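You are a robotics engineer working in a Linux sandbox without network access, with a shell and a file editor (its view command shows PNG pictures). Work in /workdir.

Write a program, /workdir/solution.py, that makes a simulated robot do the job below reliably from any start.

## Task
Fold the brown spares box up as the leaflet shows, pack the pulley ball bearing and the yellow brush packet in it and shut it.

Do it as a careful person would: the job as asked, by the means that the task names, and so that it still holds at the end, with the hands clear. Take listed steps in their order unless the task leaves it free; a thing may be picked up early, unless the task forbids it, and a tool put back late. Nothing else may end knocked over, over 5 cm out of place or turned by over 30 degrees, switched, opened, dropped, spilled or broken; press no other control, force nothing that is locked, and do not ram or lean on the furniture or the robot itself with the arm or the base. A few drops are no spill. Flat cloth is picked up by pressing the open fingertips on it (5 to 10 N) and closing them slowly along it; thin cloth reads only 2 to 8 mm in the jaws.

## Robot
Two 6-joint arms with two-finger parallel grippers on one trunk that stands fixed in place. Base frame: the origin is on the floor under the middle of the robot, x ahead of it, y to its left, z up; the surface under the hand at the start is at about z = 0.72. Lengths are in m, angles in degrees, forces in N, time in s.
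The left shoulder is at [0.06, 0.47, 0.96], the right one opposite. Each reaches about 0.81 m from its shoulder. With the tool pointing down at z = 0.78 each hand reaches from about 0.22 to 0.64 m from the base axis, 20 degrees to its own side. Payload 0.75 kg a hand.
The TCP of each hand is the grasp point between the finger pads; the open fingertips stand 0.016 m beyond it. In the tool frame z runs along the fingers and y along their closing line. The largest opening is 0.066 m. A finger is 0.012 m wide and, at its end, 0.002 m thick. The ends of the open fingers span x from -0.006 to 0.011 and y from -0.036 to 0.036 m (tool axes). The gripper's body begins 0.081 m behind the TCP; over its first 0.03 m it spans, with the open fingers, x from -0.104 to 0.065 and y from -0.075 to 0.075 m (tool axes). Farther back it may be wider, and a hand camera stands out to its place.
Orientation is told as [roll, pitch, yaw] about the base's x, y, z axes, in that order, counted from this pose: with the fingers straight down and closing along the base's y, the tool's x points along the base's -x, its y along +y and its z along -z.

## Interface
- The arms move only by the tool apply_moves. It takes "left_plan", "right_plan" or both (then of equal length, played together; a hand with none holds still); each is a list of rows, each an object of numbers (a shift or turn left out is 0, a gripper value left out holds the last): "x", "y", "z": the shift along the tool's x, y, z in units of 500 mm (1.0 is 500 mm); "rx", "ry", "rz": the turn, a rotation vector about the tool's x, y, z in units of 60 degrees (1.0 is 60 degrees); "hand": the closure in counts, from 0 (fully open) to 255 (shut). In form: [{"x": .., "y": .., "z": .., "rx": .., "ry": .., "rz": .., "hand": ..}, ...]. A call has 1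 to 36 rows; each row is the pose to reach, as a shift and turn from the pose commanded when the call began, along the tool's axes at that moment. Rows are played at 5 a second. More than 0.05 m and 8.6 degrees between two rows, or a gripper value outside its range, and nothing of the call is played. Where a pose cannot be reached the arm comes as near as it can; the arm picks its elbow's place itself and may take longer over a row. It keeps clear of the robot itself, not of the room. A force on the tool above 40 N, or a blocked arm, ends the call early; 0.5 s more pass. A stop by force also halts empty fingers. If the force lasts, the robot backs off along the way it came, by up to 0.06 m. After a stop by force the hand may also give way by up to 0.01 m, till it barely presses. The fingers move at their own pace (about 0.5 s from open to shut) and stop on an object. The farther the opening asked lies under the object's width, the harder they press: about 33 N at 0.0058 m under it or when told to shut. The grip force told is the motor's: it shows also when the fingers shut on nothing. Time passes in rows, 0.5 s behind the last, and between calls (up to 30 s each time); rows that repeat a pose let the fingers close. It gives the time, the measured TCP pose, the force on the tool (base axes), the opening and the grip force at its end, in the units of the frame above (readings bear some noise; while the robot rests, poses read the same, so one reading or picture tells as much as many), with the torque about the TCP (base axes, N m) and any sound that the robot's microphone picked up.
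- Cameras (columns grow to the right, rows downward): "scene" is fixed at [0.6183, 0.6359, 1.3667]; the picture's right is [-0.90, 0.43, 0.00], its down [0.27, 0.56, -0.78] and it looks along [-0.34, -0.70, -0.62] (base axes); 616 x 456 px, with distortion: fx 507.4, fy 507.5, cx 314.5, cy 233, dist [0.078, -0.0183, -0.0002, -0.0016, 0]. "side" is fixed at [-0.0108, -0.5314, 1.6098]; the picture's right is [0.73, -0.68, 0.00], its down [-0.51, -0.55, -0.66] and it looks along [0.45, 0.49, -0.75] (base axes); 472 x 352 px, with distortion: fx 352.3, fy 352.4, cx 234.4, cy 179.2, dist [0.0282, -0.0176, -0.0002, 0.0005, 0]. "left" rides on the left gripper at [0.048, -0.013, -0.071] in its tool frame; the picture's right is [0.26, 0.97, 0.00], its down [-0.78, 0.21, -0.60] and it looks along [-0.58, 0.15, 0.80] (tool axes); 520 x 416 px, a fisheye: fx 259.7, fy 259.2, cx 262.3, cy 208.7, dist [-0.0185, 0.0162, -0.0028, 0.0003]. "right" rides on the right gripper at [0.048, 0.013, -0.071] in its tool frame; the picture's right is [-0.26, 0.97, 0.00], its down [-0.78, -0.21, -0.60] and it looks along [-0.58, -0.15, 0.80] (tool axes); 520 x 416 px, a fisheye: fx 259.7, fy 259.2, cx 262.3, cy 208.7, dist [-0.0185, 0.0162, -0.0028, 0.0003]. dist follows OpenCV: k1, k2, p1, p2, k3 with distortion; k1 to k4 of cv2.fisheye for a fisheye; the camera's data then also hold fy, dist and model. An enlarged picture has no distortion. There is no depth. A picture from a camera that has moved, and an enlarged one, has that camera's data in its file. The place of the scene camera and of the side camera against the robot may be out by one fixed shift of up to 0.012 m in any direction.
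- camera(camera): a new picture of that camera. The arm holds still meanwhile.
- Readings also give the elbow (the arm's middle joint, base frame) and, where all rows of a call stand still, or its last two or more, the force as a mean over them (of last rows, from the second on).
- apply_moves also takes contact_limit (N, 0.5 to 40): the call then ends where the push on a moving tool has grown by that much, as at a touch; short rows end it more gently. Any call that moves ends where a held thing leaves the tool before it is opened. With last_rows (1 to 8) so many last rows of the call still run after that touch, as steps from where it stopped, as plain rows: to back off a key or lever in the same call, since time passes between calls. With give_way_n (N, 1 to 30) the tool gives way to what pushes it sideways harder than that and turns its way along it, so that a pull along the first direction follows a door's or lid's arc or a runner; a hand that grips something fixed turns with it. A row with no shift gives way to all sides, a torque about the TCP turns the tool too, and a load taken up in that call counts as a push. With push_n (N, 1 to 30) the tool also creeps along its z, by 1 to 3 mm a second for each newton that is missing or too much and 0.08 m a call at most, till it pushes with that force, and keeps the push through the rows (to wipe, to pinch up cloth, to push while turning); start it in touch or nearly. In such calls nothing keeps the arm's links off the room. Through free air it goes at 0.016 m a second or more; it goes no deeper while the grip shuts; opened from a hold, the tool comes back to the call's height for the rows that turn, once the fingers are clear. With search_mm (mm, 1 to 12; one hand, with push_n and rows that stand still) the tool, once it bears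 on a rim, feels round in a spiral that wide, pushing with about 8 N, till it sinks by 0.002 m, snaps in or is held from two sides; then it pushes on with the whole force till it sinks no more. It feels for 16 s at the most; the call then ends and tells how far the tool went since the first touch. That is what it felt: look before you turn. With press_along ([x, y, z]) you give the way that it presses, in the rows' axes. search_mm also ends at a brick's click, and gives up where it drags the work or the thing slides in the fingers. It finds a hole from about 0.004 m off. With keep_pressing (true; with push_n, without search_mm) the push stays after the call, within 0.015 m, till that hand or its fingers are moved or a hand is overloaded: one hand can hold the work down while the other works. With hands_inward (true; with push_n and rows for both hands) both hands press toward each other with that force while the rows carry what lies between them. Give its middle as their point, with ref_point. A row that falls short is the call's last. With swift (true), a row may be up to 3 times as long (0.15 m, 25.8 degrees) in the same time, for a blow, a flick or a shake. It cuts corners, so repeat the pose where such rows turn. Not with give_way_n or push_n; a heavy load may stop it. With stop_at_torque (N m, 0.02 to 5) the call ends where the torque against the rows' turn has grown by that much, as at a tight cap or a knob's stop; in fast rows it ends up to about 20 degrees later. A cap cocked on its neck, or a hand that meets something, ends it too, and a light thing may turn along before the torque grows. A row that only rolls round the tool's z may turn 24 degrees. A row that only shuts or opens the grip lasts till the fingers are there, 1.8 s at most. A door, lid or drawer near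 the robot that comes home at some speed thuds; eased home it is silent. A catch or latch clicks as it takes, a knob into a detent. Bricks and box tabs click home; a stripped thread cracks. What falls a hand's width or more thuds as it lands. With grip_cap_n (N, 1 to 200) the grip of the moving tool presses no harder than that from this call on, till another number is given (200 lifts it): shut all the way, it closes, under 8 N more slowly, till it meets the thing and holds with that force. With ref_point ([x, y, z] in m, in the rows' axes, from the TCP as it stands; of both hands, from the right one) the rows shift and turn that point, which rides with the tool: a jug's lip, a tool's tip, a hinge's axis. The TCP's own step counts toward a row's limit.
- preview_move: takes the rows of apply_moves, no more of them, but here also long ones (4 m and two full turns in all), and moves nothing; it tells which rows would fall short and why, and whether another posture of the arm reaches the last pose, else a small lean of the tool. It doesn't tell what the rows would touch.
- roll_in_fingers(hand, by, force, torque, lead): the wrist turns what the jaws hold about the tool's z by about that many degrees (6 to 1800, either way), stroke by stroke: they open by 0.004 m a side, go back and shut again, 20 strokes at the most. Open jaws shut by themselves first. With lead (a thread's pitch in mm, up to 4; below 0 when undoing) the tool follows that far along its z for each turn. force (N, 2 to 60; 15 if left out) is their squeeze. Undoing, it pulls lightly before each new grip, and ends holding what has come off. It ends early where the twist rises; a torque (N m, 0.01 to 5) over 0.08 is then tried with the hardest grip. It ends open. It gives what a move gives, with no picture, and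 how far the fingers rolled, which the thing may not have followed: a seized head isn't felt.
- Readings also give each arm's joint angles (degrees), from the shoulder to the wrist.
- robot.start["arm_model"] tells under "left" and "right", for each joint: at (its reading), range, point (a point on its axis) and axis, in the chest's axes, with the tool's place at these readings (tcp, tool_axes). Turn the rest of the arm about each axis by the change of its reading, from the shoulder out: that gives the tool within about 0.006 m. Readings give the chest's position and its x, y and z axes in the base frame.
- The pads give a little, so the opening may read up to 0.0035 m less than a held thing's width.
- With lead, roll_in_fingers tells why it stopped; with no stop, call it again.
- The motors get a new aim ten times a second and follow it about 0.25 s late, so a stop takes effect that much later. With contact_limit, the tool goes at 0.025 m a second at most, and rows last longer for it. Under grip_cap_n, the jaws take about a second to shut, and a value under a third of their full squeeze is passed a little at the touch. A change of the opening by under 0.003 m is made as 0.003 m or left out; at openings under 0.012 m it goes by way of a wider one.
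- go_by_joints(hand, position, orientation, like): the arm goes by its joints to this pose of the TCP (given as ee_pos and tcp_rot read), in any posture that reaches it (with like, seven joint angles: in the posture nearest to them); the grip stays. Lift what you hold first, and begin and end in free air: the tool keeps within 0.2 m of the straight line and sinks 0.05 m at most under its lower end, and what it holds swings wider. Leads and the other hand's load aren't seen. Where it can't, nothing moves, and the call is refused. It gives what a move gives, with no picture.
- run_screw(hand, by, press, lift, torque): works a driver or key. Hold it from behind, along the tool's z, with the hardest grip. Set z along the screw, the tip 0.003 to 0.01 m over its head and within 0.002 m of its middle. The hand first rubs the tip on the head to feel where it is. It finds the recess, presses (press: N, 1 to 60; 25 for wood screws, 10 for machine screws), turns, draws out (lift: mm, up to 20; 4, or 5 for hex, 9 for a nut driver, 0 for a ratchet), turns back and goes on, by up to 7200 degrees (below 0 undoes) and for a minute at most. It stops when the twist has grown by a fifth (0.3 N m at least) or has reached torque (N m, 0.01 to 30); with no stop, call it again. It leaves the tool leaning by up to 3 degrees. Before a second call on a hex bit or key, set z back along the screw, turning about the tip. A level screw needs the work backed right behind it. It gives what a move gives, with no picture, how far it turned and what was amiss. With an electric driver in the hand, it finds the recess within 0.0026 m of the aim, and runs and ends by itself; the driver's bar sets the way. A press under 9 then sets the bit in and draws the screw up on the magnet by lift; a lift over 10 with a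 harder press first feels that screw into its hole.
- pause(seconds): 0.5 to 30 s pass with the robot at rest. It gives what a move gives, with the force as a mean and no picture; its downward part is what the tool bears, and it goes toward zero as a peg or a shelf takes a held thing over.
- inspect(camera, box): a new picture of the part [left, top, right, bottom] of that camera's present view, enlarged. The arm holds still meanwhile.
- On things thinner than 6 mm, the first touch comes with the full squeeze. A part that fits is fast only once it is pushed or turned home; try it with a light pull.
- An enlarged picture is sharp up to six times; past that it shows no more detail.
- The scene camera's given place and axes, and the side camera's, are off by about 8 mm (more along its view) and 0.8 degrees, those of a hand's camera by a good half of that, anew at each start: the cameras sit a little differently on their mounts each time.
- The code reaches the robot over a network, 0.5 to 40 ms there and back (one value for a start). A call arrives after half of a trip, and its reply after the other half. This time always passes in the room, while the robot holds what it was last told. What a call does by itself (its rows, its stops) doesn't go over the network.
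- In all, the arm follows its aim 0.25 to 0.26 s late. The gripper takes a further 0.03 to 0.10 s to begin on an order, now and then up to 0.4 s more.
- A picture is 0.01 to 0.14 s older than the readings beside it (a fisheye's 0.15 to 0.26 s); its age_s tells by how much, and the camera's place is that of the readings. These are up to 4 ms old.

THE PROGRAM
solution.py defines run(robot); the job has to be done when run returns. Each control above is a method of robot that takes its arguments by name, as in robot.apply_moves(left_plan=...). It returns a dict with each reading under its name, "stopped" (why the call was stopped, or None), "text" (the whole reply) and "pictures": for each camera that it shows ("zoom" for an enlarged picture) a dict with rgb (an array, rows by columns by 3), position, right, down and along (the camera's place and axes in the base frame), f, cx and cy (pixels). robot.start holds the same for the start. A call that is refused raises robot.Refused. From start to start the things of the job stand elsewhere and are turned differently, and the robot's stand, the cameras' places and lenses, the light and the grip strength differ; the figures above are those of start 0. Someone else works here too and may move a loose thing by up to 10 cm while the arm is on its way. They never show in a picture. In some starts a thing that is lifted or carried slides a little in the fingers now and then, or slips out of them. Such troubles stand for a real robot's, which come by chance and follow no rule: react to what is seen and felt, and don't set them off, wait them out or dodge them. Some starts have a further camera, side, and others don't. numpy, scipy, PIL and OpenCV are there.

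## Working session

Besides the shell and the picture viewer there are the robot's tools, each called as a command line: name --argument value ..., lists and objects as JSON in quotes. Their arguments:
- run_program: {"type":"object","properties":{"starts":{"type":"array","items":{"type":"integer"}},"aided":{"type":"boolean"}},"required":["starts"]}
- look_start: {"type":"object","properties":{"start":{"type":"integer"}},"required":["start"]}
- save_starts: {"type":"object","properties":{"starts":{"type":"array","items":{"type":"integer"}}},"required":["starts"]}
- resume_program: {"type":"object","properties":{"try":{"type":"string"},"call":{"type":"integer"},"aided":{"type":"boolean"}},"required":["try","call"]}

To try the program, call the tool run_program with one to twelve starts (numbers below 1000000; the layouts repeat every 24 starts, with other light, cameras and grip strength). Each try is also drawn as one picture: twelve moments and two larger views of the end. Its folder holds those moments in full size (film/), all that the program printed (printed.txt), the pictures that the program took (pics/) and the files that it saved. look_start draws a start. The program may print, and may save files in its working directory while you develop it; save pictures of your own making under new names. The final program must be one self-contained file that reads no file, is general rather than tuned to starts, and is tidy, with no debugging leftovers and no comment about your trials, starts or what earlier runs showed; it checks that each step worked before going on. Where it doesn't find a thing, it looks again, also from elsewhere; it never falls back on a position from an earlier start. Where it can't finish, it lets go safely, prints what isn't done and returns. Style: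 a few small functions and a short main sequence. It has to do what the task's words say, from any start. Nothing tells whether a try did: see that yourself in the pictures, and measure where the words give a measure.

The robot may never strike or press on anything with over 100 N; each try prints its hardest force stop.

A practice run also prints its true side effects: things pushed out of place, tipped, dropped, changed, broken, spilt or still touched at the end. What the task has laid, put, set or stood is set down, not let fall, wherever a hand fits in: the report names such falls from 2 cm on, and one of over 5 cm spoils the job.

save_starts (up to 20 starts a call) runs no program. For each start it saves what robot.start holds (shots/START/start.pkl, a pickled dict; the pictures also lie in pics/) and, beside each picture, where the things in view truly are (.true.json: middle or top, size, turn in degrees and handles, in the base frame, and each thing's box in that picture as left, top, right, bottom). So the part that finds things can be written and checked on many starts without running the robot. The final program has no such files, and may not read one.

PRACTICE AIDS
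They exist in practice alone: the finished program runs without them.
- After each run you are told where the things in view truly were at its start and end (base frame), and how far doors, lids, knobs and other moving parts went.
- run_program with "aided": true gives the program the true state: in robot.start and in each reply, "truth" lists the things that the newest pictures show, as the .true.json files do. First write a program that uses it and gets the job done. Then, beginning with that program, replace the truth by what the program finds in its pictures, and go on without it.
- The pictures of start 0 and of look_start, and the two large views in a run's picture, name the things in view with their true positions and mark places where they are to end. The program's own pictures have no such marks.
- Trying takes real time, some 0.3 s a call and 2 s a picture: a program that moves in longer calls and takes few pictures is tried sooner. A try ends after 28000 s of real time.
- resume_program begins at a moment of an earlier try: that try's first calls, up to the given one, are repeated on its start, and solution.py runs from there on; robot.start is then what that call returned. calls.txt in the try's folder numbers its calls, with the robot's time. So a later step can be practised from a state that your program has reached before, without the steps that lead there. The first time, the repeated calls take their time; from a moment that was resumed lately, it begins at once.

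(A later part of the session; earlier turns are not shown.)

```bash
cd /workdir && cat src/e_job.py src/f_card.py
```

```text
# ---------------------------------------------------------------- what is known of the job

Thing = namedtuple("Thing", "name sight width grips slot")     # grips: turns of the hand that can hold it
BEARING = Thing("bearing", sight_bearing, 52, range(0, 360, 45), (8, 32))
PACKET = Thing("packet", sight_packet, 38, (0, 180), (8, -32))
CLEARLY = 0.55
CALIBRATION_VIEWS = np.array([[47, 23, 111, 59, 20, -99], [58, 57, 45, -28, 64, -103], [44, 54, 49, 49, 87, 9],
                              [40, 20, 106, 22, 76, 30], [43, 23, 114, 69, 32, 91], [62, 55, 45, -26, 78, 124],
                              [67, 31, 97, -67, 45, 16]], float)
LOOKOUTS = [(300, 260), (300, -260), (430, 300), (430, -300), (320, 60), (320, -60)]


class Job:
    """The hands, the table, and what was last seen of the box and of the things to pack."""

    def __init__(self, robot):
        self.hands = Hands(robot)
        self.top = self.room = self.box = None
        self.angles, self.bends, self.things, self.locked = {}, {}, {}, False

    def arrive(self, goals, jaws=()):
        """Swing the hands over the box and down to their goals; a hand with no goal goes to rest."""
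        hands, height = self.hands, max(135, self.height() + 55)
        ends = {arm: arm.posture(goals[arm]) if arm in goals else PARK for arm in hands.arms}
        if any(q is None for q in ends.values()):
            raise Trouble("a hand cannot reach its place")
        for arm in hands.arms:
            if arm.unsure:
                hands.jump(arm, arm.raised(arm.goal_q, height))
        hands.play({arm: arm.swing(arm.raised(arm.goal_q, height)) for arm in hands.arms})
        for arm, opening in zip(goals, jaws):
            arm.jaws = opening
        inward = {arm: arm.side * (arm.goal - arm.forward(q))[1, 3] for arm, q in ends.items()}
        waits = {arm: 6 * [arm.sent] * bool(inward[hands.other(arm)] < min(inward[arm], -30)) for arm in ends}
        hands.play({arm: waits[arm] + arm.swing(arm.raised(q, height)) + arm.swing(q) for arm, q in ends.items()})

    def height(self):
        return blank_shape(np.eye(4), self.angles)[..., 2].max()

    def easiest(self, options):
        """Of options (arm, poses, ...), the one that its arm runs through with most to spare."""
        margins = [arm.ease(poses, self.room) for arm, poses, *_ in options]
        if max(margins) < -3:
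            raise Trouble("no hand can get there")
        return options[int(np.argmax(margins))]

    def view(self, spots, height=190):
        """Pictures from above spots of the table, given per arm."""
        height = max(height, self.height() + 60)
        self.arrive({arm: pose([x, y, TABLE + height], DOWN) for arm, (x, y) in spots.items()}, (WIDE, WIDE))
        return [sorted_out(self.hands.picture(arm)) for arm in spots]

    def survey(self):
        """Look at the flat blank from many sides: this calibrates the arms and maps the table."""
        hands, raw = self.hands, []
        for arm in hands.arms:
            hands.jump(arm, PARK)
            arm.jaws = WIDE
        for arm in hands.arms:
            for q in CALIBRATION_VIEWS:
                hands.play({arm: arm.swing(q)})
                raw.append(hands.picture(arm))
            hands.play({arm: arm.swing(PARK)})
        box = calibrate_on_blank(hands.arms, raw)
        for arm in hands.arms:
            arm.reset(arm.sent)
        pictures = [sorted_out(p) for p in raw]
        self.box, self.top = box, table_top(pictures)
        standing = sum(1 * p["white"] - p["table"] for p in pictures) > 0
        self.room = distance_to(binary_opening(standing & self.top & (filled(blank_shape(box, {})) == 0), iterations=6))
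        for thing in (BEARING, PACKET):
            self.spot(thing, pictures) or self.find(thing)

    def look(self, changed=()):
        """See where the box is and how its creases stand; the changed ones may have any angle."""
        changed = [name for name in changed if not (self.locked and name in ("rim", "inner"))]
        angles = {**dict.fromkeys(changed, 0), **self.angles}
        x, y = np.clip(blank_shape(self.box, angles).mean((0, 1))[:2], (300, -60), (385, 75))
        for back, spread, height in ((10, 115, 190), (40, 170, 250)):
            pictures = self.view({arm: (x - back, y + arm.side * spread) for arm in self.hands.arms}, height)
            if seen := see_box(pictures, self.top, self.box, angles, changed):
                self.box, self.angles = seen
                return
        raise Trouble("the box is not to be seen")

    def spot(self, thing, pictures):
        """Note where a thing lies, if one of the pictures shows it clearly."""
        clarity, T = max((thing.sight(p, self.top & seen_steeply(p)) for p in pictures), key=lambda sight: sight[0])
        if clarity > CLEARLY:
            before = heading(self.things.get(thing, T))
            self.things[thing] = on_table(*T[:2, 3], before + (heading(T) - before + 90) % 180 - 90)
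        return clarity > CLEARLY

    def find(self, thing):
        """Look for a thing where it should be, then all over the table."""
        expected = [self.things[thing][:2, 3] - (15, 0)] if thing in self.things else []
        for x, y in expected + LOOKOUTS:
            arm = self.hands.left if y > 0 else self.hands.right
            if self.spot(thing, self.view({arm: (np.clip(x, 270, 430), y)})):
                return
        raise Trouble(f"the {thing.name} is not to be seen")


def calibrate_on_blank(arms, raw):
    """Calibrate the arms from pictures of the flat blank, and give its pose; each round brings in more pictures."""
    for _ in range(3):
        pictures = [sorted_out(p) for p in raw]
        views, shots = views_of("card", pictures, table_top(pictures)), []
        box = search(lambda T: blank_shape(T, {}), views, 300, range(0, 360, 30))
        for picture, view in zip(pictures, views):
            seeming = match_box([view], box, {})[0]
            [edges] = fit_edges([picture], seeming, {}, camera_doubt=(12, 4), reaches=(16, 10, 6, 3))[2]
            if len(edges[0]) > 40 and purity(blank_shape(seeming, {}), [view]) > 0.85:
                shots.append((picture, edges))
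        while shots:
            box, misfits = calibrate(arms, shots, box)
            if max(misfits) < 1.5:
                break
            del shots[np.argmax(misfits)]
    if any(sum(p["arm"] is arm for p, _ in shots) < 4 for arm in arms):
        raise Trouble("the flat blank is not to be seen")
    return box


# ---------------------------------------------------------------- handling the card

# crease: (u, v, outward heading); width: from there to the free edge; hold: (u, v, lean) of the other hand;
# bend: how far it is bent so that it springs back to rest; dwell: seconds for the crease to set
Fold = namedtuple("Fold", "worker spin lean crease width hold bend dwell rest")
FOLDS = {"left side": Fold("left", 0, 40, (0, 81.5, 90), 39.1, (0, 0, 40), 144, 8, 87),
         "right side": Fold("right", 180, 40, (0, -81.5, -90), 39.1, (0, 0, 40), 144, 8, 87),
         "front": Fold("right", 180, 40, (-61.5, 0, 180), 82.5, (10, 0, 40), 105, 3, 39),
         "flap": Fold("left", 0, 25, (213.5, 5, 0), 31, (124, -25, 28), 100, 0, 49),
         "left wing": Fold("left", 0, 25, (168, 77, 90), 31.6, (160, -20, 32), 154, 8, 97),
         "right wing": Fold("right", 0, 25, (168, -77, -90), 31.6, (160, 40, 30), 154, 8, 97)}
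WALL = 39.1
LID = 112.9
EAR_BEND = 150
# rolling the inner wall: the hand's lean and opening, the backing fingertip's place and the force that it exerts
ROLL = ((15, 32, 70, 75), (48, 32, 58, 26), (58, 32, 36, 22, -1, 0), (58, 32, 17, 24, -4, 0), (58, 32, 7, 25, -4, 0),
        (46, 34, 7, 22, -3, -3), (36, 31, 5, 18, -2, -6), (24, 24, 3, 17, -1, -3), (10, 18, 2, 21), (0, 14, 2, 24))


def pressing_pose(box, point, towards, lean):
    """Shut fingertips on flat card at a point of the box, the hand leaning towards a heading."""
    height = 2.5 + 7 * np.sin(np.radians(lean))
    return fingertip_at(apply(box, [*point, height]), leaning(towards, lean, 90))


def press(hands, poses, force):
    hands.play({arm: arm.line(up(T, 8)) + arm.line(T, step=3) + arm.line(T, -force * Z, least=3)
                for arm, T in poses.items()})


def let_go(hands, *arms):
    hands.play({arm: arm.line(T := arm.goal, least=2) + arm.line(up(T, 6), step=3) + arm.line(up(T, 50))
                for arm in arms})


def pinch(hands, arm, grasp):
    """Go down over upright card and shut the fingers on it."""
    hands.move(arm, grasp, step=10)
    hands.grip(arm, 0)
    check_pinch(arm)


def check_pinch(arm):
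    if not 0.6 < arm.opening < 6:
        raise Trouble(f"the {arm.name} hand has no hold of the card")


class Stroke:
    """One fingertip moving in the upright plane across a crease: x outwards from the crease, z up."""

    def __init__(self, hands, arm, frame, spin, lean, opening, outer=True):
        self.hands, self.arm, self.frame, self.lean, self.opening = hands, arm, frame, lean, opening
        self.R, self.finger = leaning(0, lean, spin), 1 if (spin == 0) == outer else -1

    def at(self, x, z):
        return self.frame @ fingertip_at(np.array([x, 0, z]), self.R, self.finger, self.opening)

    def tip(self):
        return apply(inv(self.frame) @ self.arm.pose, FINGERTIP + self.finger * self.opening / 2 * Y)[::2]

    def line(self, x, z, fx=0, fz=0, **pace):
        return self.arm.line(self.at(x, z), self.frame[:3, :3] @ [fx, 0, fz], **pace)

    def go(self, *steps, **pace):
        """Each step is (x, z) or (x, z, force along x, force along z); a pressing other hand braces against it."""
        holder = self.hands.other(self.arm)
        commands = {self.arm: [], holder: []}
        for step in steps:
            commands[self.arm] += (rows := self.line(*step, **pace))
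            brace = holder.force[2] * Z - self.arm.force * (0.5, 0.5, 0) * (holder.force[2] < 0)
            commands[holder] += holder.line(holder.goal, brace, least=len(rows))
        self.hands.play(commands)

    def rub_up(self, width, radius, end):
        """Press on the cut edge of card that lies on the table and take it up along an arc to the angle end.

        Its crease then keeps enough of a bend for a finger to get under it."""
        self.go((width + 5, 10))
        self.go((width + 4, 0), (width + 4, 0, 0, -4), step=3, least=2)
        table = self.tip()[1]
        self.go((width, table, -8, -3), least=5)
        pivot, lift = self.tip() - (radius, 0), 0
        for angle in np.arange(6, end + 10, 6.2):
            aim = np.add(arc(radius, angle), (pivot[0], table))
            push = min(8 / np.cos(np.radians(angle)), 10 if angle < 45 else 8.5)
            self.go((*aim, *np.add(arc(-push, angle), arc(lift, angle + 90))), least=3)
            x, z = self.tip() - pivot
            if np.hypot(x, z) < radius - 5 or np.degrees(np.arctan2(z, x)) > end:
                break
            lift += np.clip((0.7 if angle < 45 else 0.15) * np.dot(aim - self.tip(), arc(1, angle + 90)), -2, 2)
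        here = self.tip()
        self.go(here + (0, 1), here + arc(10, angle) + (0, 2), (width + 12, here[1] + 8), least=2)

    def push_over(self, width, radius, end, dwell):
        """From behind a panel's raised edge, bend it to the angle end and keep it there while the crease sets."""
        def behind(angle):
            reach = np.interp(angle, (10, 45), (width, radius))
            x, z = np.subtract(arc(reach, angle), arc(9, max(90 - self.lean, angle))) + arc(HALF, angle - 90)
            return x, max(z + HALF, 6 if angle < 90 else 0)

        angles = np.linspace(800 / width, end, int(end * width / 250))
        self.go((width + 3, 6), step=5)
        self.go(*[(*behind(a), *np.add(arc(min(4, 180 / radius), a + 90), arc(-3 * (a < 55), a))) for a in angles])
        self.hands.wait(dwell)
        self.go(*[behind(a) for a in angles[::-2] if a > 30], (width + 10, 25), (width + 20, 70))


def edge_height(job, name):
    """How high the free edge of a panel stands; the front wall ends in the inner wall."""
    return blank_shape(np.eye(4), job.angles)[list(PANELS).index(name.replace("front", "inner")), :, 2].max()


def fold_panel(job, name):
    """Hold the blank down with one hand; with the other, lift a flat panel's edge or bend a lifted panel over."""
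    hands, fold, angle = job.hands, FOLDS[name], job.angles.get(name, 0)
    worker = getattr(hands, fold.worker)
    holder = hands.other(worker)
    frame = job.box @ pose([*fold.crease[:2], 0], rot(Z, fold.crease[2]))
    missed = name in job.bends and angle < 25       # a finger has failed to get under the edge
    flat = missed or edge_height(job, name) < 8 + fold.width / 15
    stroke = Stroke(hands, worker, frame, fold.spin, *((15, 40) if flat else (fold.lean, 50)))
    held = pressing_pose(job.box, fold.hold[:2], heading(frame) + 180, fold.hold[2])
    job.arrive({holder: up(held, 55), worker: stroke.at(fold.width + 20, 60)}, (0, stroke.opening))
    press(hands, {holder: held}, 20)
    if flat:
        job.bends.pop(name, None)
        stroke.rub_up(fold.width, *((fold.width - WALL, 54) if name == "front" else (fold.width, 38)))
    else:
        fell_short = name in job.bends and angle > 0.75 * fold.rest
        job.bends[name] = min(168, job.bends[name] + (fold.rest - angle) / 0.6) if fell_short else fold.bend
        stroke.go((fold.width + 12, 22))
        stroke.push_over(fold.width, min(fold.width, 66), job.bends[name], fold.dwell)
    let_go(hands, holder)
    job.angles[name] = 15 if flat else fold.rest
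    if "side" in name and not flat:      # this has levered its ears outwards
        job.angles.update({ear: -14 for ear, (parent, *_) in PANELS.items() if parent == name})


def fold_ear(job, ear):
    """Pinch an ear of a raised side and turn it about its crease."""
    def on_panel(name, angles):
        return job.box @ panel_frames(angles)[list(PANELS).index(name)]

    hands, (side, (u, _), *_) = job.hands, PANELS[ear]
    worker, holder = (hands.left, hands.right) if u > 0 else (hands.right, hands.left)
    turns, options = np.linspace(job.angles[ear], EAR_BEND, 26), []
    for spin in (0, 180):
        point = np.array([u + 34 * np.sign(u), PANELS[side][1][1], 26])
        grasp = inv(on_panel(side, {side: 90})) @ job.box @ fingertip_at(point, leaning(90, 0, spin))
        options.append((worker, [on_panel(ear, {side: 86, ear: a}) @ grasp for a in turns]))
    path = job.easiest(options)[1]
    held = pressing_pose(job.box, (-85 * np.sign(u), 0), 90 * holder.side, 35)
    job.arrive({holder: up(held, 55), worker: up(path[0], 45)}, (0, 42))
    press(hands, {holder: held}, 12)
    pinch(hands, worker, path[0])
    hands.move(worker, path, turn=7.5)
    check_pinch(worker)
    hands.wait(10)
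    hands.move(worker, [T for T, a in zip(path, turns) if a > 85][::-1], turn=7.5)
    hands.grip(worker, 24)
    let_go(hands, worker, holder)
    job.angles[ear] = 89


def crease_rim(hands, frame, front, slope):
    """Pinch the inner wall and the narrow rim together and bend them over, so that the rim's crease gives first.

    Gives the frame of the front wall's crease as it was felt."""
    def holding(front, slope, depth=1):
        x, z = np.add(arc(WALL, front), arc(depth, slope))
        return frame @ fingertip_at(np.array([x, 0, z + HALF]), leaning(0, 90 - slope, 180))

    arm = hands.right
    hands.move(arm, [holding(front, slope, 60), holding(front, slope, 10)], step=12)
    arm.jaws = 14
    hands.move(arm, holding(70, 85, 4), step=5, turn=4)
    pinch(hands, arm, holding(70, 85))
    hands.play({arm: arm.line(holding(35, 75), -3 * Z, least=5) + arm.line(holding(0, 70), -10 * Z, least=8)})
    arm.jaws = 12
    hands.move(arm, holding(0, 70), -6 * Z, least=4)
    hands.grip(arm, 0)
    hands.move(arm, holding(0, 90), -12 * Z, turn=4)
    check_pinch(arm)
    frame = frame @ pose((apply(inv(frame) @ arm.pose, FINGERTIP)[0] - WALL - 1) * X)
    hands.move(arm, holding(0, 119), -14 * Z, turn=4)
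    hands.wait(3)
    hands.move(arm, [holding(30, 105), holding(60, 105)], least=5)
    hands.move(arm, holding(86, 105), -3 * frame[:3, 0], least=5)
    hands.wait(3)
    hands.move(arm, holding(50, 108), least=5)
    hands.grip(arm, 40)
    hands.move(arm, holding(50, 108, 60), step=10)
    return frame


def roll_wall(job, _):
    """Roll the inner wall over the ears, squeeze it home and rub it down till its tabs click in.

    One finger backs the front wall; the other leads the inner wall round and bears down on the rim."""
    hands, worker, holder = job.hands, job.hands.right, job.hands.left
    frame, clicks = job.box @ pose([-61.5, 0, 0], rot(Z, 180)), job.hands.clicks
    front, bend = job.angles["front"], job.angles["rim"] + job.angles["inner"]

    def backing(lean, opening):
        return Stroke(hands, worker, frame, 180, lean, opening)

    held = pressing_pose(job.box, (45, 0), heading(job.box), 40)
    job.arrive({holder: up(held, 55), worker: backing(15, 60).at(110, 90)}, (0, 60))
    press(hands, {holder: held}, 15)
    frame = crease_rim(hands, frame, front, min(front + 0.9 * bend, 105))
    for lean, worker.jaws, *step in ROLL:
        backing(lean, worker.jaws).go(step, step=6, turn=4, least=4)
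    squeeze, foot = backing(0, 9), apply(frame, [-4, 0, 11])
    for cap in (9, 9, 13, 13, 16):
        hands.grip(worker, 0)
        if worker.opening < 5:
            raise Trouble("the inner wall has sprung back")
        squeezing = worker.goal
        for rock in (-7, 12) * 3:
            if worker.opening > 10.5:      # the tabs stick on the floor
                hands.move(worker, about(foot, frame[:3, 1], rock) @ squeezing, turn=2)
        hands.move(worker, squeezing, turn=2)
        hands.grip(worker, 0, cap=cap)
        squeeze.go((0, 21, 0, -2 * cap), (0, 13, 0, -2 * cap), (0, 13), least=4)
        if hands.clicks >= clicks + 2:
            break
        hands.grip(worker, 15)
        squeeze.go((0, 24), least=5)
    job.locked = job.locked or hands.clicks > clicks
    hands.grip(worker, 30)
    let_go(hands, worker, holder)
    job.angles.update(front=89, rim=80, inner=99)


def slide_blank(job, goal):
    """Slide the flat blank under the fingertips of both hands; if only one gets there, the blank is not turned."""
    hands = job.hands
    for turn in np.clip(gap(job.box, goal)[5], -85, 85), 0:
        way = between(job.box, on_table(*goal[:2, 3], heading(job.box) + turn), 30)
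        across = np.array(arc(103, 90 - heading(job.box) - turn / 2))
        paths = {arm: [pressing_pose(B, (20, 0) + arm.side * across, 90 * arm.side, 25) for B in way]
                 for arm in hands.arms}
        paths = {arm: path for arm, path in paths.items() if arm.ease(path[::7], job.room) > -3}
        if len(paths) == 2:
            break
    if not paths:
        raise Trouble("no hand can get to the blank")
    job.arrive({arm: up(path[0], 40) for arm, path in paths.items()}, (0, 0))
    press(hands, {arm: path[0] for arm, path in paths.items()}, 8)
    hands.play({arm: [row for a, b in zip(path, path[1:]) for row in arm.line(b, 5 * unit(gap(a, b)[:3]) - 8 * Z)]
                for arm, path in paths.items()})
    let_go(hands, *paths)
    job.box = way[-1]


def shift_box(job, goal):
    """Slide the box by one of its raised sides."""
    hands, options = job.hands, []
    for side, v in (("left side", 82), ("right side", -82)):
        for lean in (0, 18, -18) if job.angles.get(side, 0) > 70 else ():
            for spin in (90, -90):
                grasp = fingertip_at(np.array([1.7 * lean, v, 22]), leaning(0, lean, spin))
                options += [(arm, [B @ grasp for B in between(job.box, goal, 5)]) for arm in hands.arms]
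    arm, path = job.easiest(options)
    job.arrive({arm: up(path[0], 45)}, [36])
    pinch(hands, arm, path[0])
    hands.move(arm, path, step=10, turn=4)
    hands.grip(arm, 30)
    let_go(hands, arm)
    job.box = goal


def bring_box(job, place):
    for _ in range(3):
        if apart(job.box, place) < 18 and abs(gap(job.box, place)[5]) < 7:
            return
        has_side = max(job.angles.get(side, 0) for side in ("left side", "right side")) > 70
        (shift_box if has_side else slide_blank)(job, place)
        job.look()
```

```bash
cd /workdir && cat src/g_lid.py src/h_things.py src/i_main.py; cat dev/dbg.py dev/harness.py
```

```text
# ---------------------------------------------------------------- the lid
# Points are (outwards, up) from the crease between floor and back wall.

BACKING = 3, 27      # where a finger backs the upright back wall


def on_lid(back, lid, along, out):
    return np.add(arc(WALL, back), arc(along, back + lid)) + arc(out, back + lid - 90) + (0, HALF)


def on_flap(lid, flap, along, out):
    return on_lid(90, lid, LID, 0) + arc(along, 90 + lid + flap) + arc(out, lid + flap)


def hold_tray(job, left_goal, opening):
    """Bring the left hand to a pose, and hold the tray down by its right side with the other."""
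    hands = job.hands
    grasp = job.box @ fingertip_at(np.array([-30, -82, 27]), leaning(180, 40, 90))
    job.arrive({hands.right: up(grasp, 50), hands.left: left_goal}, (30, opening))
    pinch(hands, hands.right, grasp)
    hands.move(hands.right, grasp, -12 * Z, least=3)


def release_tray(hands):
    grasp = hands.right.goal
    hands.move(hands.right, grasp, least=2)
    hands.grip(hands.right, 24)
    hands.move(hands.right, grasp @ pose(-60 * Z), step=10)


def raise_lid(job, _):
    """Pinch the flap and lift the lid by it, pulling outwards so that it is the back wall's crease that gives."""
    hands, frame = job.hands, job.box @ pose([61.5, 0, 0])
    back, lid, flap = (job.angles.get(name, 0) for name in ("back", "lid", "flap"))

    def holding(back, lid, slope, depth=16):
        x, z = on_lid(back, lid, LID, 0) + arc(depth, slope := min(slope, 104))
        return frame @ fingertip_at(np.array([x, 0, z]), leaning(0, 90 - slope, 0))

    slope = back + lid + max(flap, 48)
    hold_tray(job, holding(back, lid, slope, 70), 26)
    pinch(hands, hands.left, holding(back, lid, slope))
    path = [(b, max(0, b / 2 - 20), max(slope, 50 + b), np.interp(b, (40, 70), (3, 0)))
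            for b in np.r_[np.arange(back + lid, 80, 8), 80, 80]] + [(60, 15, 104, 0), (42, 10, 104, 0)]
    hands.play({hands.left: [row for b, l, s, pull in path for row in hands.left.line(
        holding(b, l, s), frame[:3, :3] @ np.insert(arc(pull, b), 1, 0), step=8, least=3)]})
    check_pinch(hands.left)
    hands.grip(hands.left, 40)
    hands.move(hands.left, holding(42, 10, 104, 70), step=10)
    release_tray(hands)
    job.angles.update(back=40, lid=10)


def claw_lid(job, frame):
    """Push the lid over with the left hand's upper finger till its lower one backs the upright back wall.

    The right hand holds the tray, then stops it from sliding on. Gives the frame of the box as it was felt."""
    def clear_of_table(back, lid, out):
        along = next((s for s in range(56, 112, 4) if on_lid(back, lid, s, out)[1] > 56), 112)
        return on_lid(back, lid, along, out)

    hands, back, lid = job.hands, job.angles["back"], job.angles["lid"]
    stroke = Stroke(hands, hands.left, frame, 0, 40, WIDE, outer=False)
    hold_tray(job, stroke.at(*on_lid(back, lid, 150, 30)), WIDE)
    stroke.go(on_lid(back, lid, 110, 30), clear_of_table(back, lid, 15), step=12)
    for back, lid in (back + 4, lid + 2), (max(66, back + 8), min(lid + 6, 42)), (82, min(lid + 10, 42)), (90, 34):
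        stroke.go((*clear_of_table(back, lid, 3.5), *arc(3, back + lid + 85)), step=6)
    stroke.go(clear_of_table(90, 38, 3.5), least=3)
    release_tray(hands)
    stop = pressing_pose(job.box, (-74, 0), heading(job.box) + 205, 40)
    hands.right.jaws = 0
    hands.move(hands.right, [up(stop, 60) @ pose(-40 * Z), stop @ pose(-30 * Z)])
    press(hands, {hands.right: stop}, 12)
    stroke.go((*on_lid(90, 50, 56, 3.5), -2, -1), step=6)
    backer = claw(hands, frame, 60)
    backer.go((*BACKING, -4, -1), (*BACKING, -8, -1), (*BACKING, -8, -1), least=4)
    frame = frame @ pose((backer.tip()[0] - BACKING[0]) * X)
    claw(hands, frame, 57).go(BACKING, least=3)
    hands.move(hands.right, [stop, stop @ pose(-60 * Z)], least=2)
    return frame


def claw(hands, frame, lid):
    """The left hand's lower finger, with the hand tilted so that the upper one keeps the lid at an angle."""
    c, s = arc(1, lid)
    return Stroke(hands, hands.left, frame, 0, np.degrees(np.arccos((3 * c - 13.6 * s - 2.5) / WIDE)) - lid, WIDE)


def claw_height(hands):
    return apply(hands.left.pose, FINGERTIP - WIDE / 2 * Y)[2] - TABLE


def tuck_flap(job, frame):
    """Squeeze the springy flap towards the clawing left hand and lead it down behind the front wall."""
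    hands, flap = job.hands, np.clip(job.angles["flap"], 40, 75)
    left, right = hands.left, hands.right
    hook, extra = Stroke(hands, right, frame, 0, -35, 0), 0
    hands.move(right, [hook.at(-185, 70), hook.at(-170, 125), hook.at(*on_flap(57, flap, 24, 25))])
    hands.play({right: hook.line(*on_flap(57, flap, 21, 4), step=6), left: claw(hands, frame, 57).line(*BACKING)})
    for lid, flap in ((57, flap + 12), (57, max(76, flap + 15)), (58, 91), (59, 104), (65, 104), (70, 104), (74.5, 104)):
        point, backer = on_flap(lid, flap, 21, 4), claw(hands, frame, lid)
        for _ in range(3):
            fx, fz = arc((flap - 30) / 11 / np.sin(np.radians(flap)) + extra, lid - 90)
            hands.play({right: hook.line(*point, fx, fz, least=4), left: backer.line(*BACKING, -fx, least=4)})
            short = point[0] - BACKING[0] - (hook.tip() - backer.tip())[0]
            extra += np.clip(short / 4, -1.5, 1.5)
            if abs(short) < 1.5:
                break
    for lid, force in (80, 6), (82, 8), (84, 10):
        hands.play({left: claw(hands, frame, lid).line(*BACKING, -fx, -force, least=5)})
        if claw_height(hands) < 53:
            break
    else:
        raise Trouble("the flap has not gone in behind the front wall")
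    hands.play({right: right.line([hook.at(*point + (-4, 2)), hook.at(*point + (-30, 30))], least=3),
                left: claw(hands, frame, 80).line(*BACKING, -1, -5, least=4)})


def shut_lid(job, _):
    """Close the lid with the left hand, tuck its flap in with the right one, and press it flush."""
    hands, frame = job.hands, job.box @ pose([61.5, 0, 0])
    if job.angles["back"] + job.angles["lid"] > 155:      # only ajar
        presser = claw(hands, frame, 76)
        job.arrive({hands.left: presser.at(15, 80)}, [WIDE])
        presser.go((10, 35), BACKING, step=5)
    else:
        frame = claw_lid(job, frame)
        job.angles.update(back=51, lid=42)      # where it springs back to, should the flap not go in
        tuck_flap(job, frame)
    for lid, force in ((84, 6), (87, 7), (89, 8), (91, 10), (93, 13)):
        presser = claw(hands, frame, lid)
        hands.play({hands.left: presser.line(*BACKING, -1, -force, least=4)})
        if claw_height(hands) < WALL + 5.5:
            break
    hands.wait(3)
    hands.move(hands.left, hands.left.goal, least=3)
    hands.play({hands.left: presser.line(9, 35, step=3) + presser.line(12, 90)})
    job.angles.update(back=88, lid=92, flap=86)


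# ---------------------------------------------------------------- the things to pack

GRIP_HEIGHT = 5      # of the fingertips above a held thing's foot
OVER_WALLS = 49


def carry_path(job, thing, goal):
    """Poses of a thing on its way to a goal: close above the table, and higher only where it must be."""
    tall = [apply(T, PACKET_FACES[:1]) for other, T in job.things.items() if other != thing]
    room = distance_to(sum(filled(polygons) for polygons in tall + [blank_shape(job.box, {})] * job.locked))
    begin = job.things[thing]
    path = [up(T, TABLE - T[2, 3] + (OVER_WALLS if read_map(room, T[:3, 3]) < 65 else 9))
            for T in between(begin, goal, 2 + int(apart(begin, goal) / 15))]
    return [up(begin, 5), *path, up(goal, 8)]


def carry(job, thing, goal):
    """Pick a thing up and set it down at a goal, turned whichever way suits the arm."""
    hands, seen = job.hands, job.things[thing]
    options = []
    for lean in (0, 20, -20):
        for grip in thing.grips:
            hold = fingertip_at(GRIP_HEIGHT * Z, leaning(grip, lean, 90))
            for turn in (0, 50, -50) if thing is PACKET else (0,):
                end = pose(goal, rot(Z, heading(seen) + turn))
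                poses = [T @ hold for T in (up(seen, 70), *between(seen, end, 3))]
                options += [(arm, poses, hold, end) for arm in hands.arms if arm.side * seen[1, 3] > -120]
    arm, poses, hold, end = job.easiest(options)
    job.arrive({arm: poses[0]}, [WIDE])
    if not job.spot(thing, [sorted_out(hands.picture(arm))]) or apart(seen, job.things[thing]) > 25:
        raise Trouble(f"the {thing.name} is no longer where it was")
    hands.move(arm, [up(job.things[thing], 35) @ hold, job.things[thing] @ hold], step=10)
    hands.grip(arm, 0, cap=20)
    for poses, step in ((carry_path(job, thing, end), 15), ([end], 3)):
        if abs(arm.opening - thing.width) > 6:
            raise Trouble(f"the {thing.name} is not in the hand")
        hands.move(arm, [T @ hold for T in poses], step=step, carrying=True)
    hands.grip(arm, min(WIDE, arm.opening + 12))
    let_go(hands, arm)
    job.things[thing] = end


def work_room(job):
    """A map of the distance to all the table that the blank will pass over."""
    places = [job.box] + [step.place for step in STEPS if step.place is not None]
    passed = [blank_shape(B, {}) for a, b in zip(places, places[1:]) if a is not b for B in between(a, b, 8)]
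    return distance_to(filled(np.concatenate(passed)))


def is_aside(job, thing):
    return read_map(work_room(job), job.things[thing][:3, 3]) > 90


def set_aside(job, thing):
    """Put a thing on the nearest free spot that the folding does not need."""
    free = (work_room(job) > 110) & (distance_to(job.top) < -50) & (job.room > 90) & (abs(GRID[..., 0] - 420) < 140)
    for other, T in job.things.items():
        free &= other == thing or np.linalg.norm(GRID - T[:3, 3], axis=2) > 110
    if not free.any():
        raise Trouble("there is no free spot on the table")
    carry(job, thing, GRID[free][np.linalg.norm(GRID[free] - job.things[thing][:3, 3], axis=1).argmin()])


def is_packed(job, thing):
    u, v, _ = (inv(job.box) @ job.things[thing])[:3, 3]
    return -14 < u < 34 and abs(v) < 46


def pack(job, thing):
    carry(job, thing, apply(job.box, [*thing.slot, 2]))


# ---------------------------------------------------------------- the job

def is_folded(job, name):
    return job.angles.get(name, 0) > {"flap": 39, "left wing": 89, "right wing": 89}.get(name, 76)


def is_bent(job, name):
    return job.angles.get(name, 0) > 22 and edge_height(job, name) > 45


def is_rolled(job, _):
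    return job.locked and job.angles["front"] > 78


def is_raised(job, _):
    return job.angles.get("back", 0) > 26 and job.angles["back"] + job.angles["lid"] > 31


def is_shut(job, _):
    return abs(job.angles["back"] - 88) < 9 and abs(job.angles["back"] + job.angles["lid"] - 180) < 9


# place: where the box stands for the step; creases: those that the step may move
Step = namedtuple("Step", "what place act done subject creases", defaults=[()])
SIDES_PLACE, EARS_PLACE, FRONT_PLACE = on_table(320, 10, 0), on_table(385, 0, 90), on_table(330, 15, 90)
FLAP_PLACE, WINGS_PLACE, LID_PLACE = on_table(335, -25, 85), on_table(275, 80, -12), on_table(315, 0, 80)
STEPS = [
    *[Step(f"set the {thing.name} aside", None, set_aside, is_aside, thing) for thing in (BEARING, PACKET)],
    *[Step(f"fold up the {s} side", SIDES_PLACE, fold_panel, is_folded, f"{s} side", (f"{s} side",))
      for s in ("left", "right")],
    *[Step(f"fold in the {s} {end} ear", place, fold_ear, is_folded, f"{s} {end} ear", (f"{s} {end} ear",))
      for s, place in (("left", EARS_PLACE), ("right", FRONT_PLACE)) for end in ("front", "back")],
    Step("fold up the front wall", FRONT_PLACE, fold_panel, is_bent, "front", ("front", "rim", "inner")),
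    Step("roll the inner wall in", FRONT_PLACE, roll_wall, is_rolled, "inner", ("front", "rim", "inner")),
    Step("fold up the flap", FLAP_PLACE, fold_panel, is_folded, "flap", ("flap",)),
    *[Step(f"fold up the {s} wing", WINGS_PLACE, fold_panel, is_folded, f"{s} wing", (f"{s} wing",))
      for s in ("right", "left")],
    *[Step(f"pack the {thing.name}", WINGS_PLACE, pack, is_packed, thing) for thing in (BEARING, PACKET)],
    Step("raise the lid", LID_PLACE, raise_lid, is_raised, "lid", ("back", "lid")),
    Step("shut the lid", LID_PLACE, shut_lid, is_shut, "lid", ("back", "lid", "flap"))]


def tried(job, action):
    """Whether an action ran to its end; if not, the hands have backed off."""
    try:
        action()
        return True
    except (Trouble, job.hands.robot.Refused) as trouble:
        print("Trouble:", trouble)
        job.hands.back_off()
        return False


def accomplish(job, step):
    """Do a step and look at what came of it, again if need be; tells whether it is done."""
    def act():
        if step.place is not None:
            bring_box(job, step.place)
        step.act(job, step.subject)

    def check():
        if step.place is not None:
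            job.look(step.creases)
        if isinstance(step.subject, Thing):
            job.find(step.subject)

    for _ in range(7):
        if step.done(job, step.subject):
            return True
        tried(job, act)
        if not (tried(job, check) or tried(job, check)):
            return False
    return step.done(job, step.subject)


def run(robot):
    job, todo = Job(robot), list(STEPS)
    if tried(job, job.survey) or tried(job, job.survey):
        while todo and accomplish(job, todo[0]):
            del todo[0]
    tried(job, lambda: job.arrive({}))
    print("Not done: " + ", ".join(step.what for step in todo) if todo else "The box is folded, packed and shut.")
import pickle, json, time, contextlib, traceback
np.set_printoptions(suppress=True,linewidth=200)
TRUTHNAME={'front':'front wall','rim':'wall top','inner':'inner wall','back':'back wall','lid':'lid','flap':'lid flap'}
for w in('left ','right '): TRUTHNAME.update({w+'side':w+'side',w+'front ear':w+'front ear',w+'back ear':w+'back ear',w+'wing':w+'lid wing'})
THINGNAME={'bearing':'pulley ball bearing','packet':'yellow brush packet'}
def short(n): return ''.join(w[0] for w in n.split()).upper() if ' ' in n else n
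def truth_box(tr):
    b=tr['brown spares box']; return on_table(b['centre'][0]*1000,b['centre'][1]*1000,b['yaw']+90),{n:tr[t]['now'] for n,t in TRUTHNAME.items() if t in tr}
def xyh(B): return np.r_[B[:2,3],rotvec(B[:3,:3])[2]].round(1)
class Spy:
    """wraps the robot: keeps truth, pictures and a call count"""
    def __init__(s,robot):
        s.r=robot; s.start=robot.start; s.Refused=robot.Refused; s.truth={}; s.pics=[]; s.n=0; s.log=[]; s.job=None; s.marks={}; s.note(robot.start,'start',{})
    def note(s,r,name,kw):
        for t in r.get('truth',[]): s.truth[t['name'].replace('brown spares box ','')]=t
        s.last=r if 'left_ee_pos' in r else s.last
        e=dict({k:v for k,v in r.items() if k not in('pictures','truth','text','arm_model')},call=name,n=s.n)
        if s.job: e['goal']={a.name:(a.goal,np.array(a.force),a.offset) for a in s.job.hands.arms}
        if s.truth: e['truth']=(xyh(truth_box(s.truth)[0]),truth_box(s.truth)[1],s.truth['brown spares box']['tilt'])
        s.log.append(e)
        for k in('heard','stopped'):
            if r.get(k): print('  * call',s.n,k,r[k][11:75] if k=='stopped' else r[k])
        for k in r:
            if 'short' in k: print('  * call',s.n,k,r[k])
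    def __getattr__(s,name):
        def call(**kw):
            r=getattr(s.r,name)(**kw); s.n+=1; s.note(r,name,kw); return r
        return call
    def mark(s,name):
        j=s.job; st={k:v for k,v in j.__dict__.items() if k not in('hands','things','top','room')}
        s.marks[name]=pickle.dumps(dict(arms=[a.__dict__ for a in j.hands.arms],truth=s.truth,n=s.n,job=st,things={t.name:T for t,T in j.things.items()}))
def _wrap(cls,name,after):
    f=getattr(cls,name)
    def g(self,*a,**k):
        r=f(self,*a,**k); after(self,r,*a,**k); return r
    setattr(cls,name,g)
_ROBOT=None; _LAST={}
def _picture(h,p,arm): _ROBOT.pics.append(dict(p,rgb=cv2.imencode('.png',p['rgb'])[1],arm=arm.name,n=_ROBOT.n,truth=dict(_ROBOT.truth)))
def _look(j,r,changed=()):
    tr=_ROBOT.truth; ta=truth_box(tr)[1] if tr else {}
    show=[n for n in j.angles if n in changed or abs(j.angles[n]-ta.get(n,j.angles[n]))>4]
    print('  #%d look'%_ROBOT.n,xyh(j.box),('off %s'%(xyh(j.box)-xyh(truth_box(tr)[0])).round(1) if tr else ''),'pur %.2f'%_LAST['purity'],' '.join('%s=%.0f'%(short(n),j.angles[n])+('(%.0f)'%ta[n] if n in ta else '') for n in show))
def _spot(j,ok,thing,pics):
    t=_ROBOT.truth.get(THINGNAME[thing.name]); T=j.things.get(thing)
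    print('  #%d spot'%_ROBOT.n,thing.name,'%.2f'%max(thing.sight(p,j.top&seen_steeply(p))[0] for p in pics),xyh(T) if ok else 'NO',('off %s %.0f'%((T[:2,3]-np.array(t['centre'][:2])*1000).round(1),(heading(T)-t['yaw']+90)%180-90 if thing is PACKET else 0) if ok and t else ''))
def _survey(j,r):
    print('  #%d survey'%_ROBOT.n,xyh(j.box),('off %s'%(xyh(j.box)-xyh(truth_box(_ROBOT.truth)[0])).round(1) if _ROBOT.truth else ''),'misfit',np.round(_LAST['misfit'],1))
_wrap(Hands,'picture',_picture); _wrap(Job,'look',_look); _wrap(Job,'spot',_spot); _wrap(Job,'survey',_survey)
_purity,_calibrate,_accomplish,_run,_init=purity,calibrate,accomplish,run,Job.__init__
import builtins
def print(*a,**k): builtins.print(*[str(x)[:60] if a[0] in('Trouble:','While backing off:') else x for x in a],**k)
def purity(*a): _LAST['purity']=_purity(*a); return _LAST['purity']
def calibrate(*a): r=_calibrate(*a); _LAST['misfit']=r[1]; return r
def _jinit(j,robot): _init(j,robot); robot.job=j
Job.__init__=_jinit
def accomplish(job,step):
    k=[s.what for s in STEPS].index(step.what)
    if k>LAST: return False
    _ROBOT.mark(k); print('STEP',k,step.what,'call',_ROBOT.n,'t=%.0f'%_ROBOT.last['clock']); sys.stdout.flush()
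    return _accomplish(job,step)
def resumed(spy,run,k):
    import glob
    d=pickle.load(open(glob.glob('/workdir/runs/%s*'%run)[0]+'/data.pkl','rb')); m=pickle.loads(d['marks'][k])
    h=Hands.__new__(Hands); h.robot=spy; h.arms=[]; h.clicks=0
    for a in m['arms']: arm=Arm.__new__(Arm); arm.__dict__.update(a); h.arms.append(arm)
    h.left,h.right=h.arms; j=spy.job=Job.__new__(Job); j.bends={}; j.__dict__.update(m['job']); j.hands=h; j.top,j.room=d['maps']
    j.things={t:m['things'][t.name] for t in(BEARING,PACKET)}; spy.n=m['n']; spy.truth={**m['truth'],**spy.truth} if spy.truth else {}
    return j
import sys
def run(robot):
    global _ROBOT
    with open('log.txt','w') as f, contextlib.redirect_stdout(f):
        spy=_ROBOT=Spy(robot); t0=time.time()
        try:
            if RESUME:
                j=resumed(spy,*RESUME)
                if 'experiment' in globals(): experiment(j)
                else:
                    for st in STEPS[RESUME[1]:]:
                        if not accomplish(j,st): print('Not done',st.what); break
                    j.arrive({})
            else: _run(spy)
        except Exception: traceback.print_exc(file=f)
        print('calls',spy.n,'sim',round(spy.last['clock']),'real',round(time.time()-t0),'cpu',round(time.process_time()),time.strftime('%H:%M:%S'))
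        if spy.truth: print('END',' '.join('%s=%.0f'%(short(n),a) for n,a in truth_box(spy.truth)[1].items()))
        if spy.job: spy.mark('end'); pickle.dump(dict(log=spy.log,pics=spy.pics,marks=spy.marks,maps=(spy.job.top,spy.job.room)),open('data.pkl','wb'))
```

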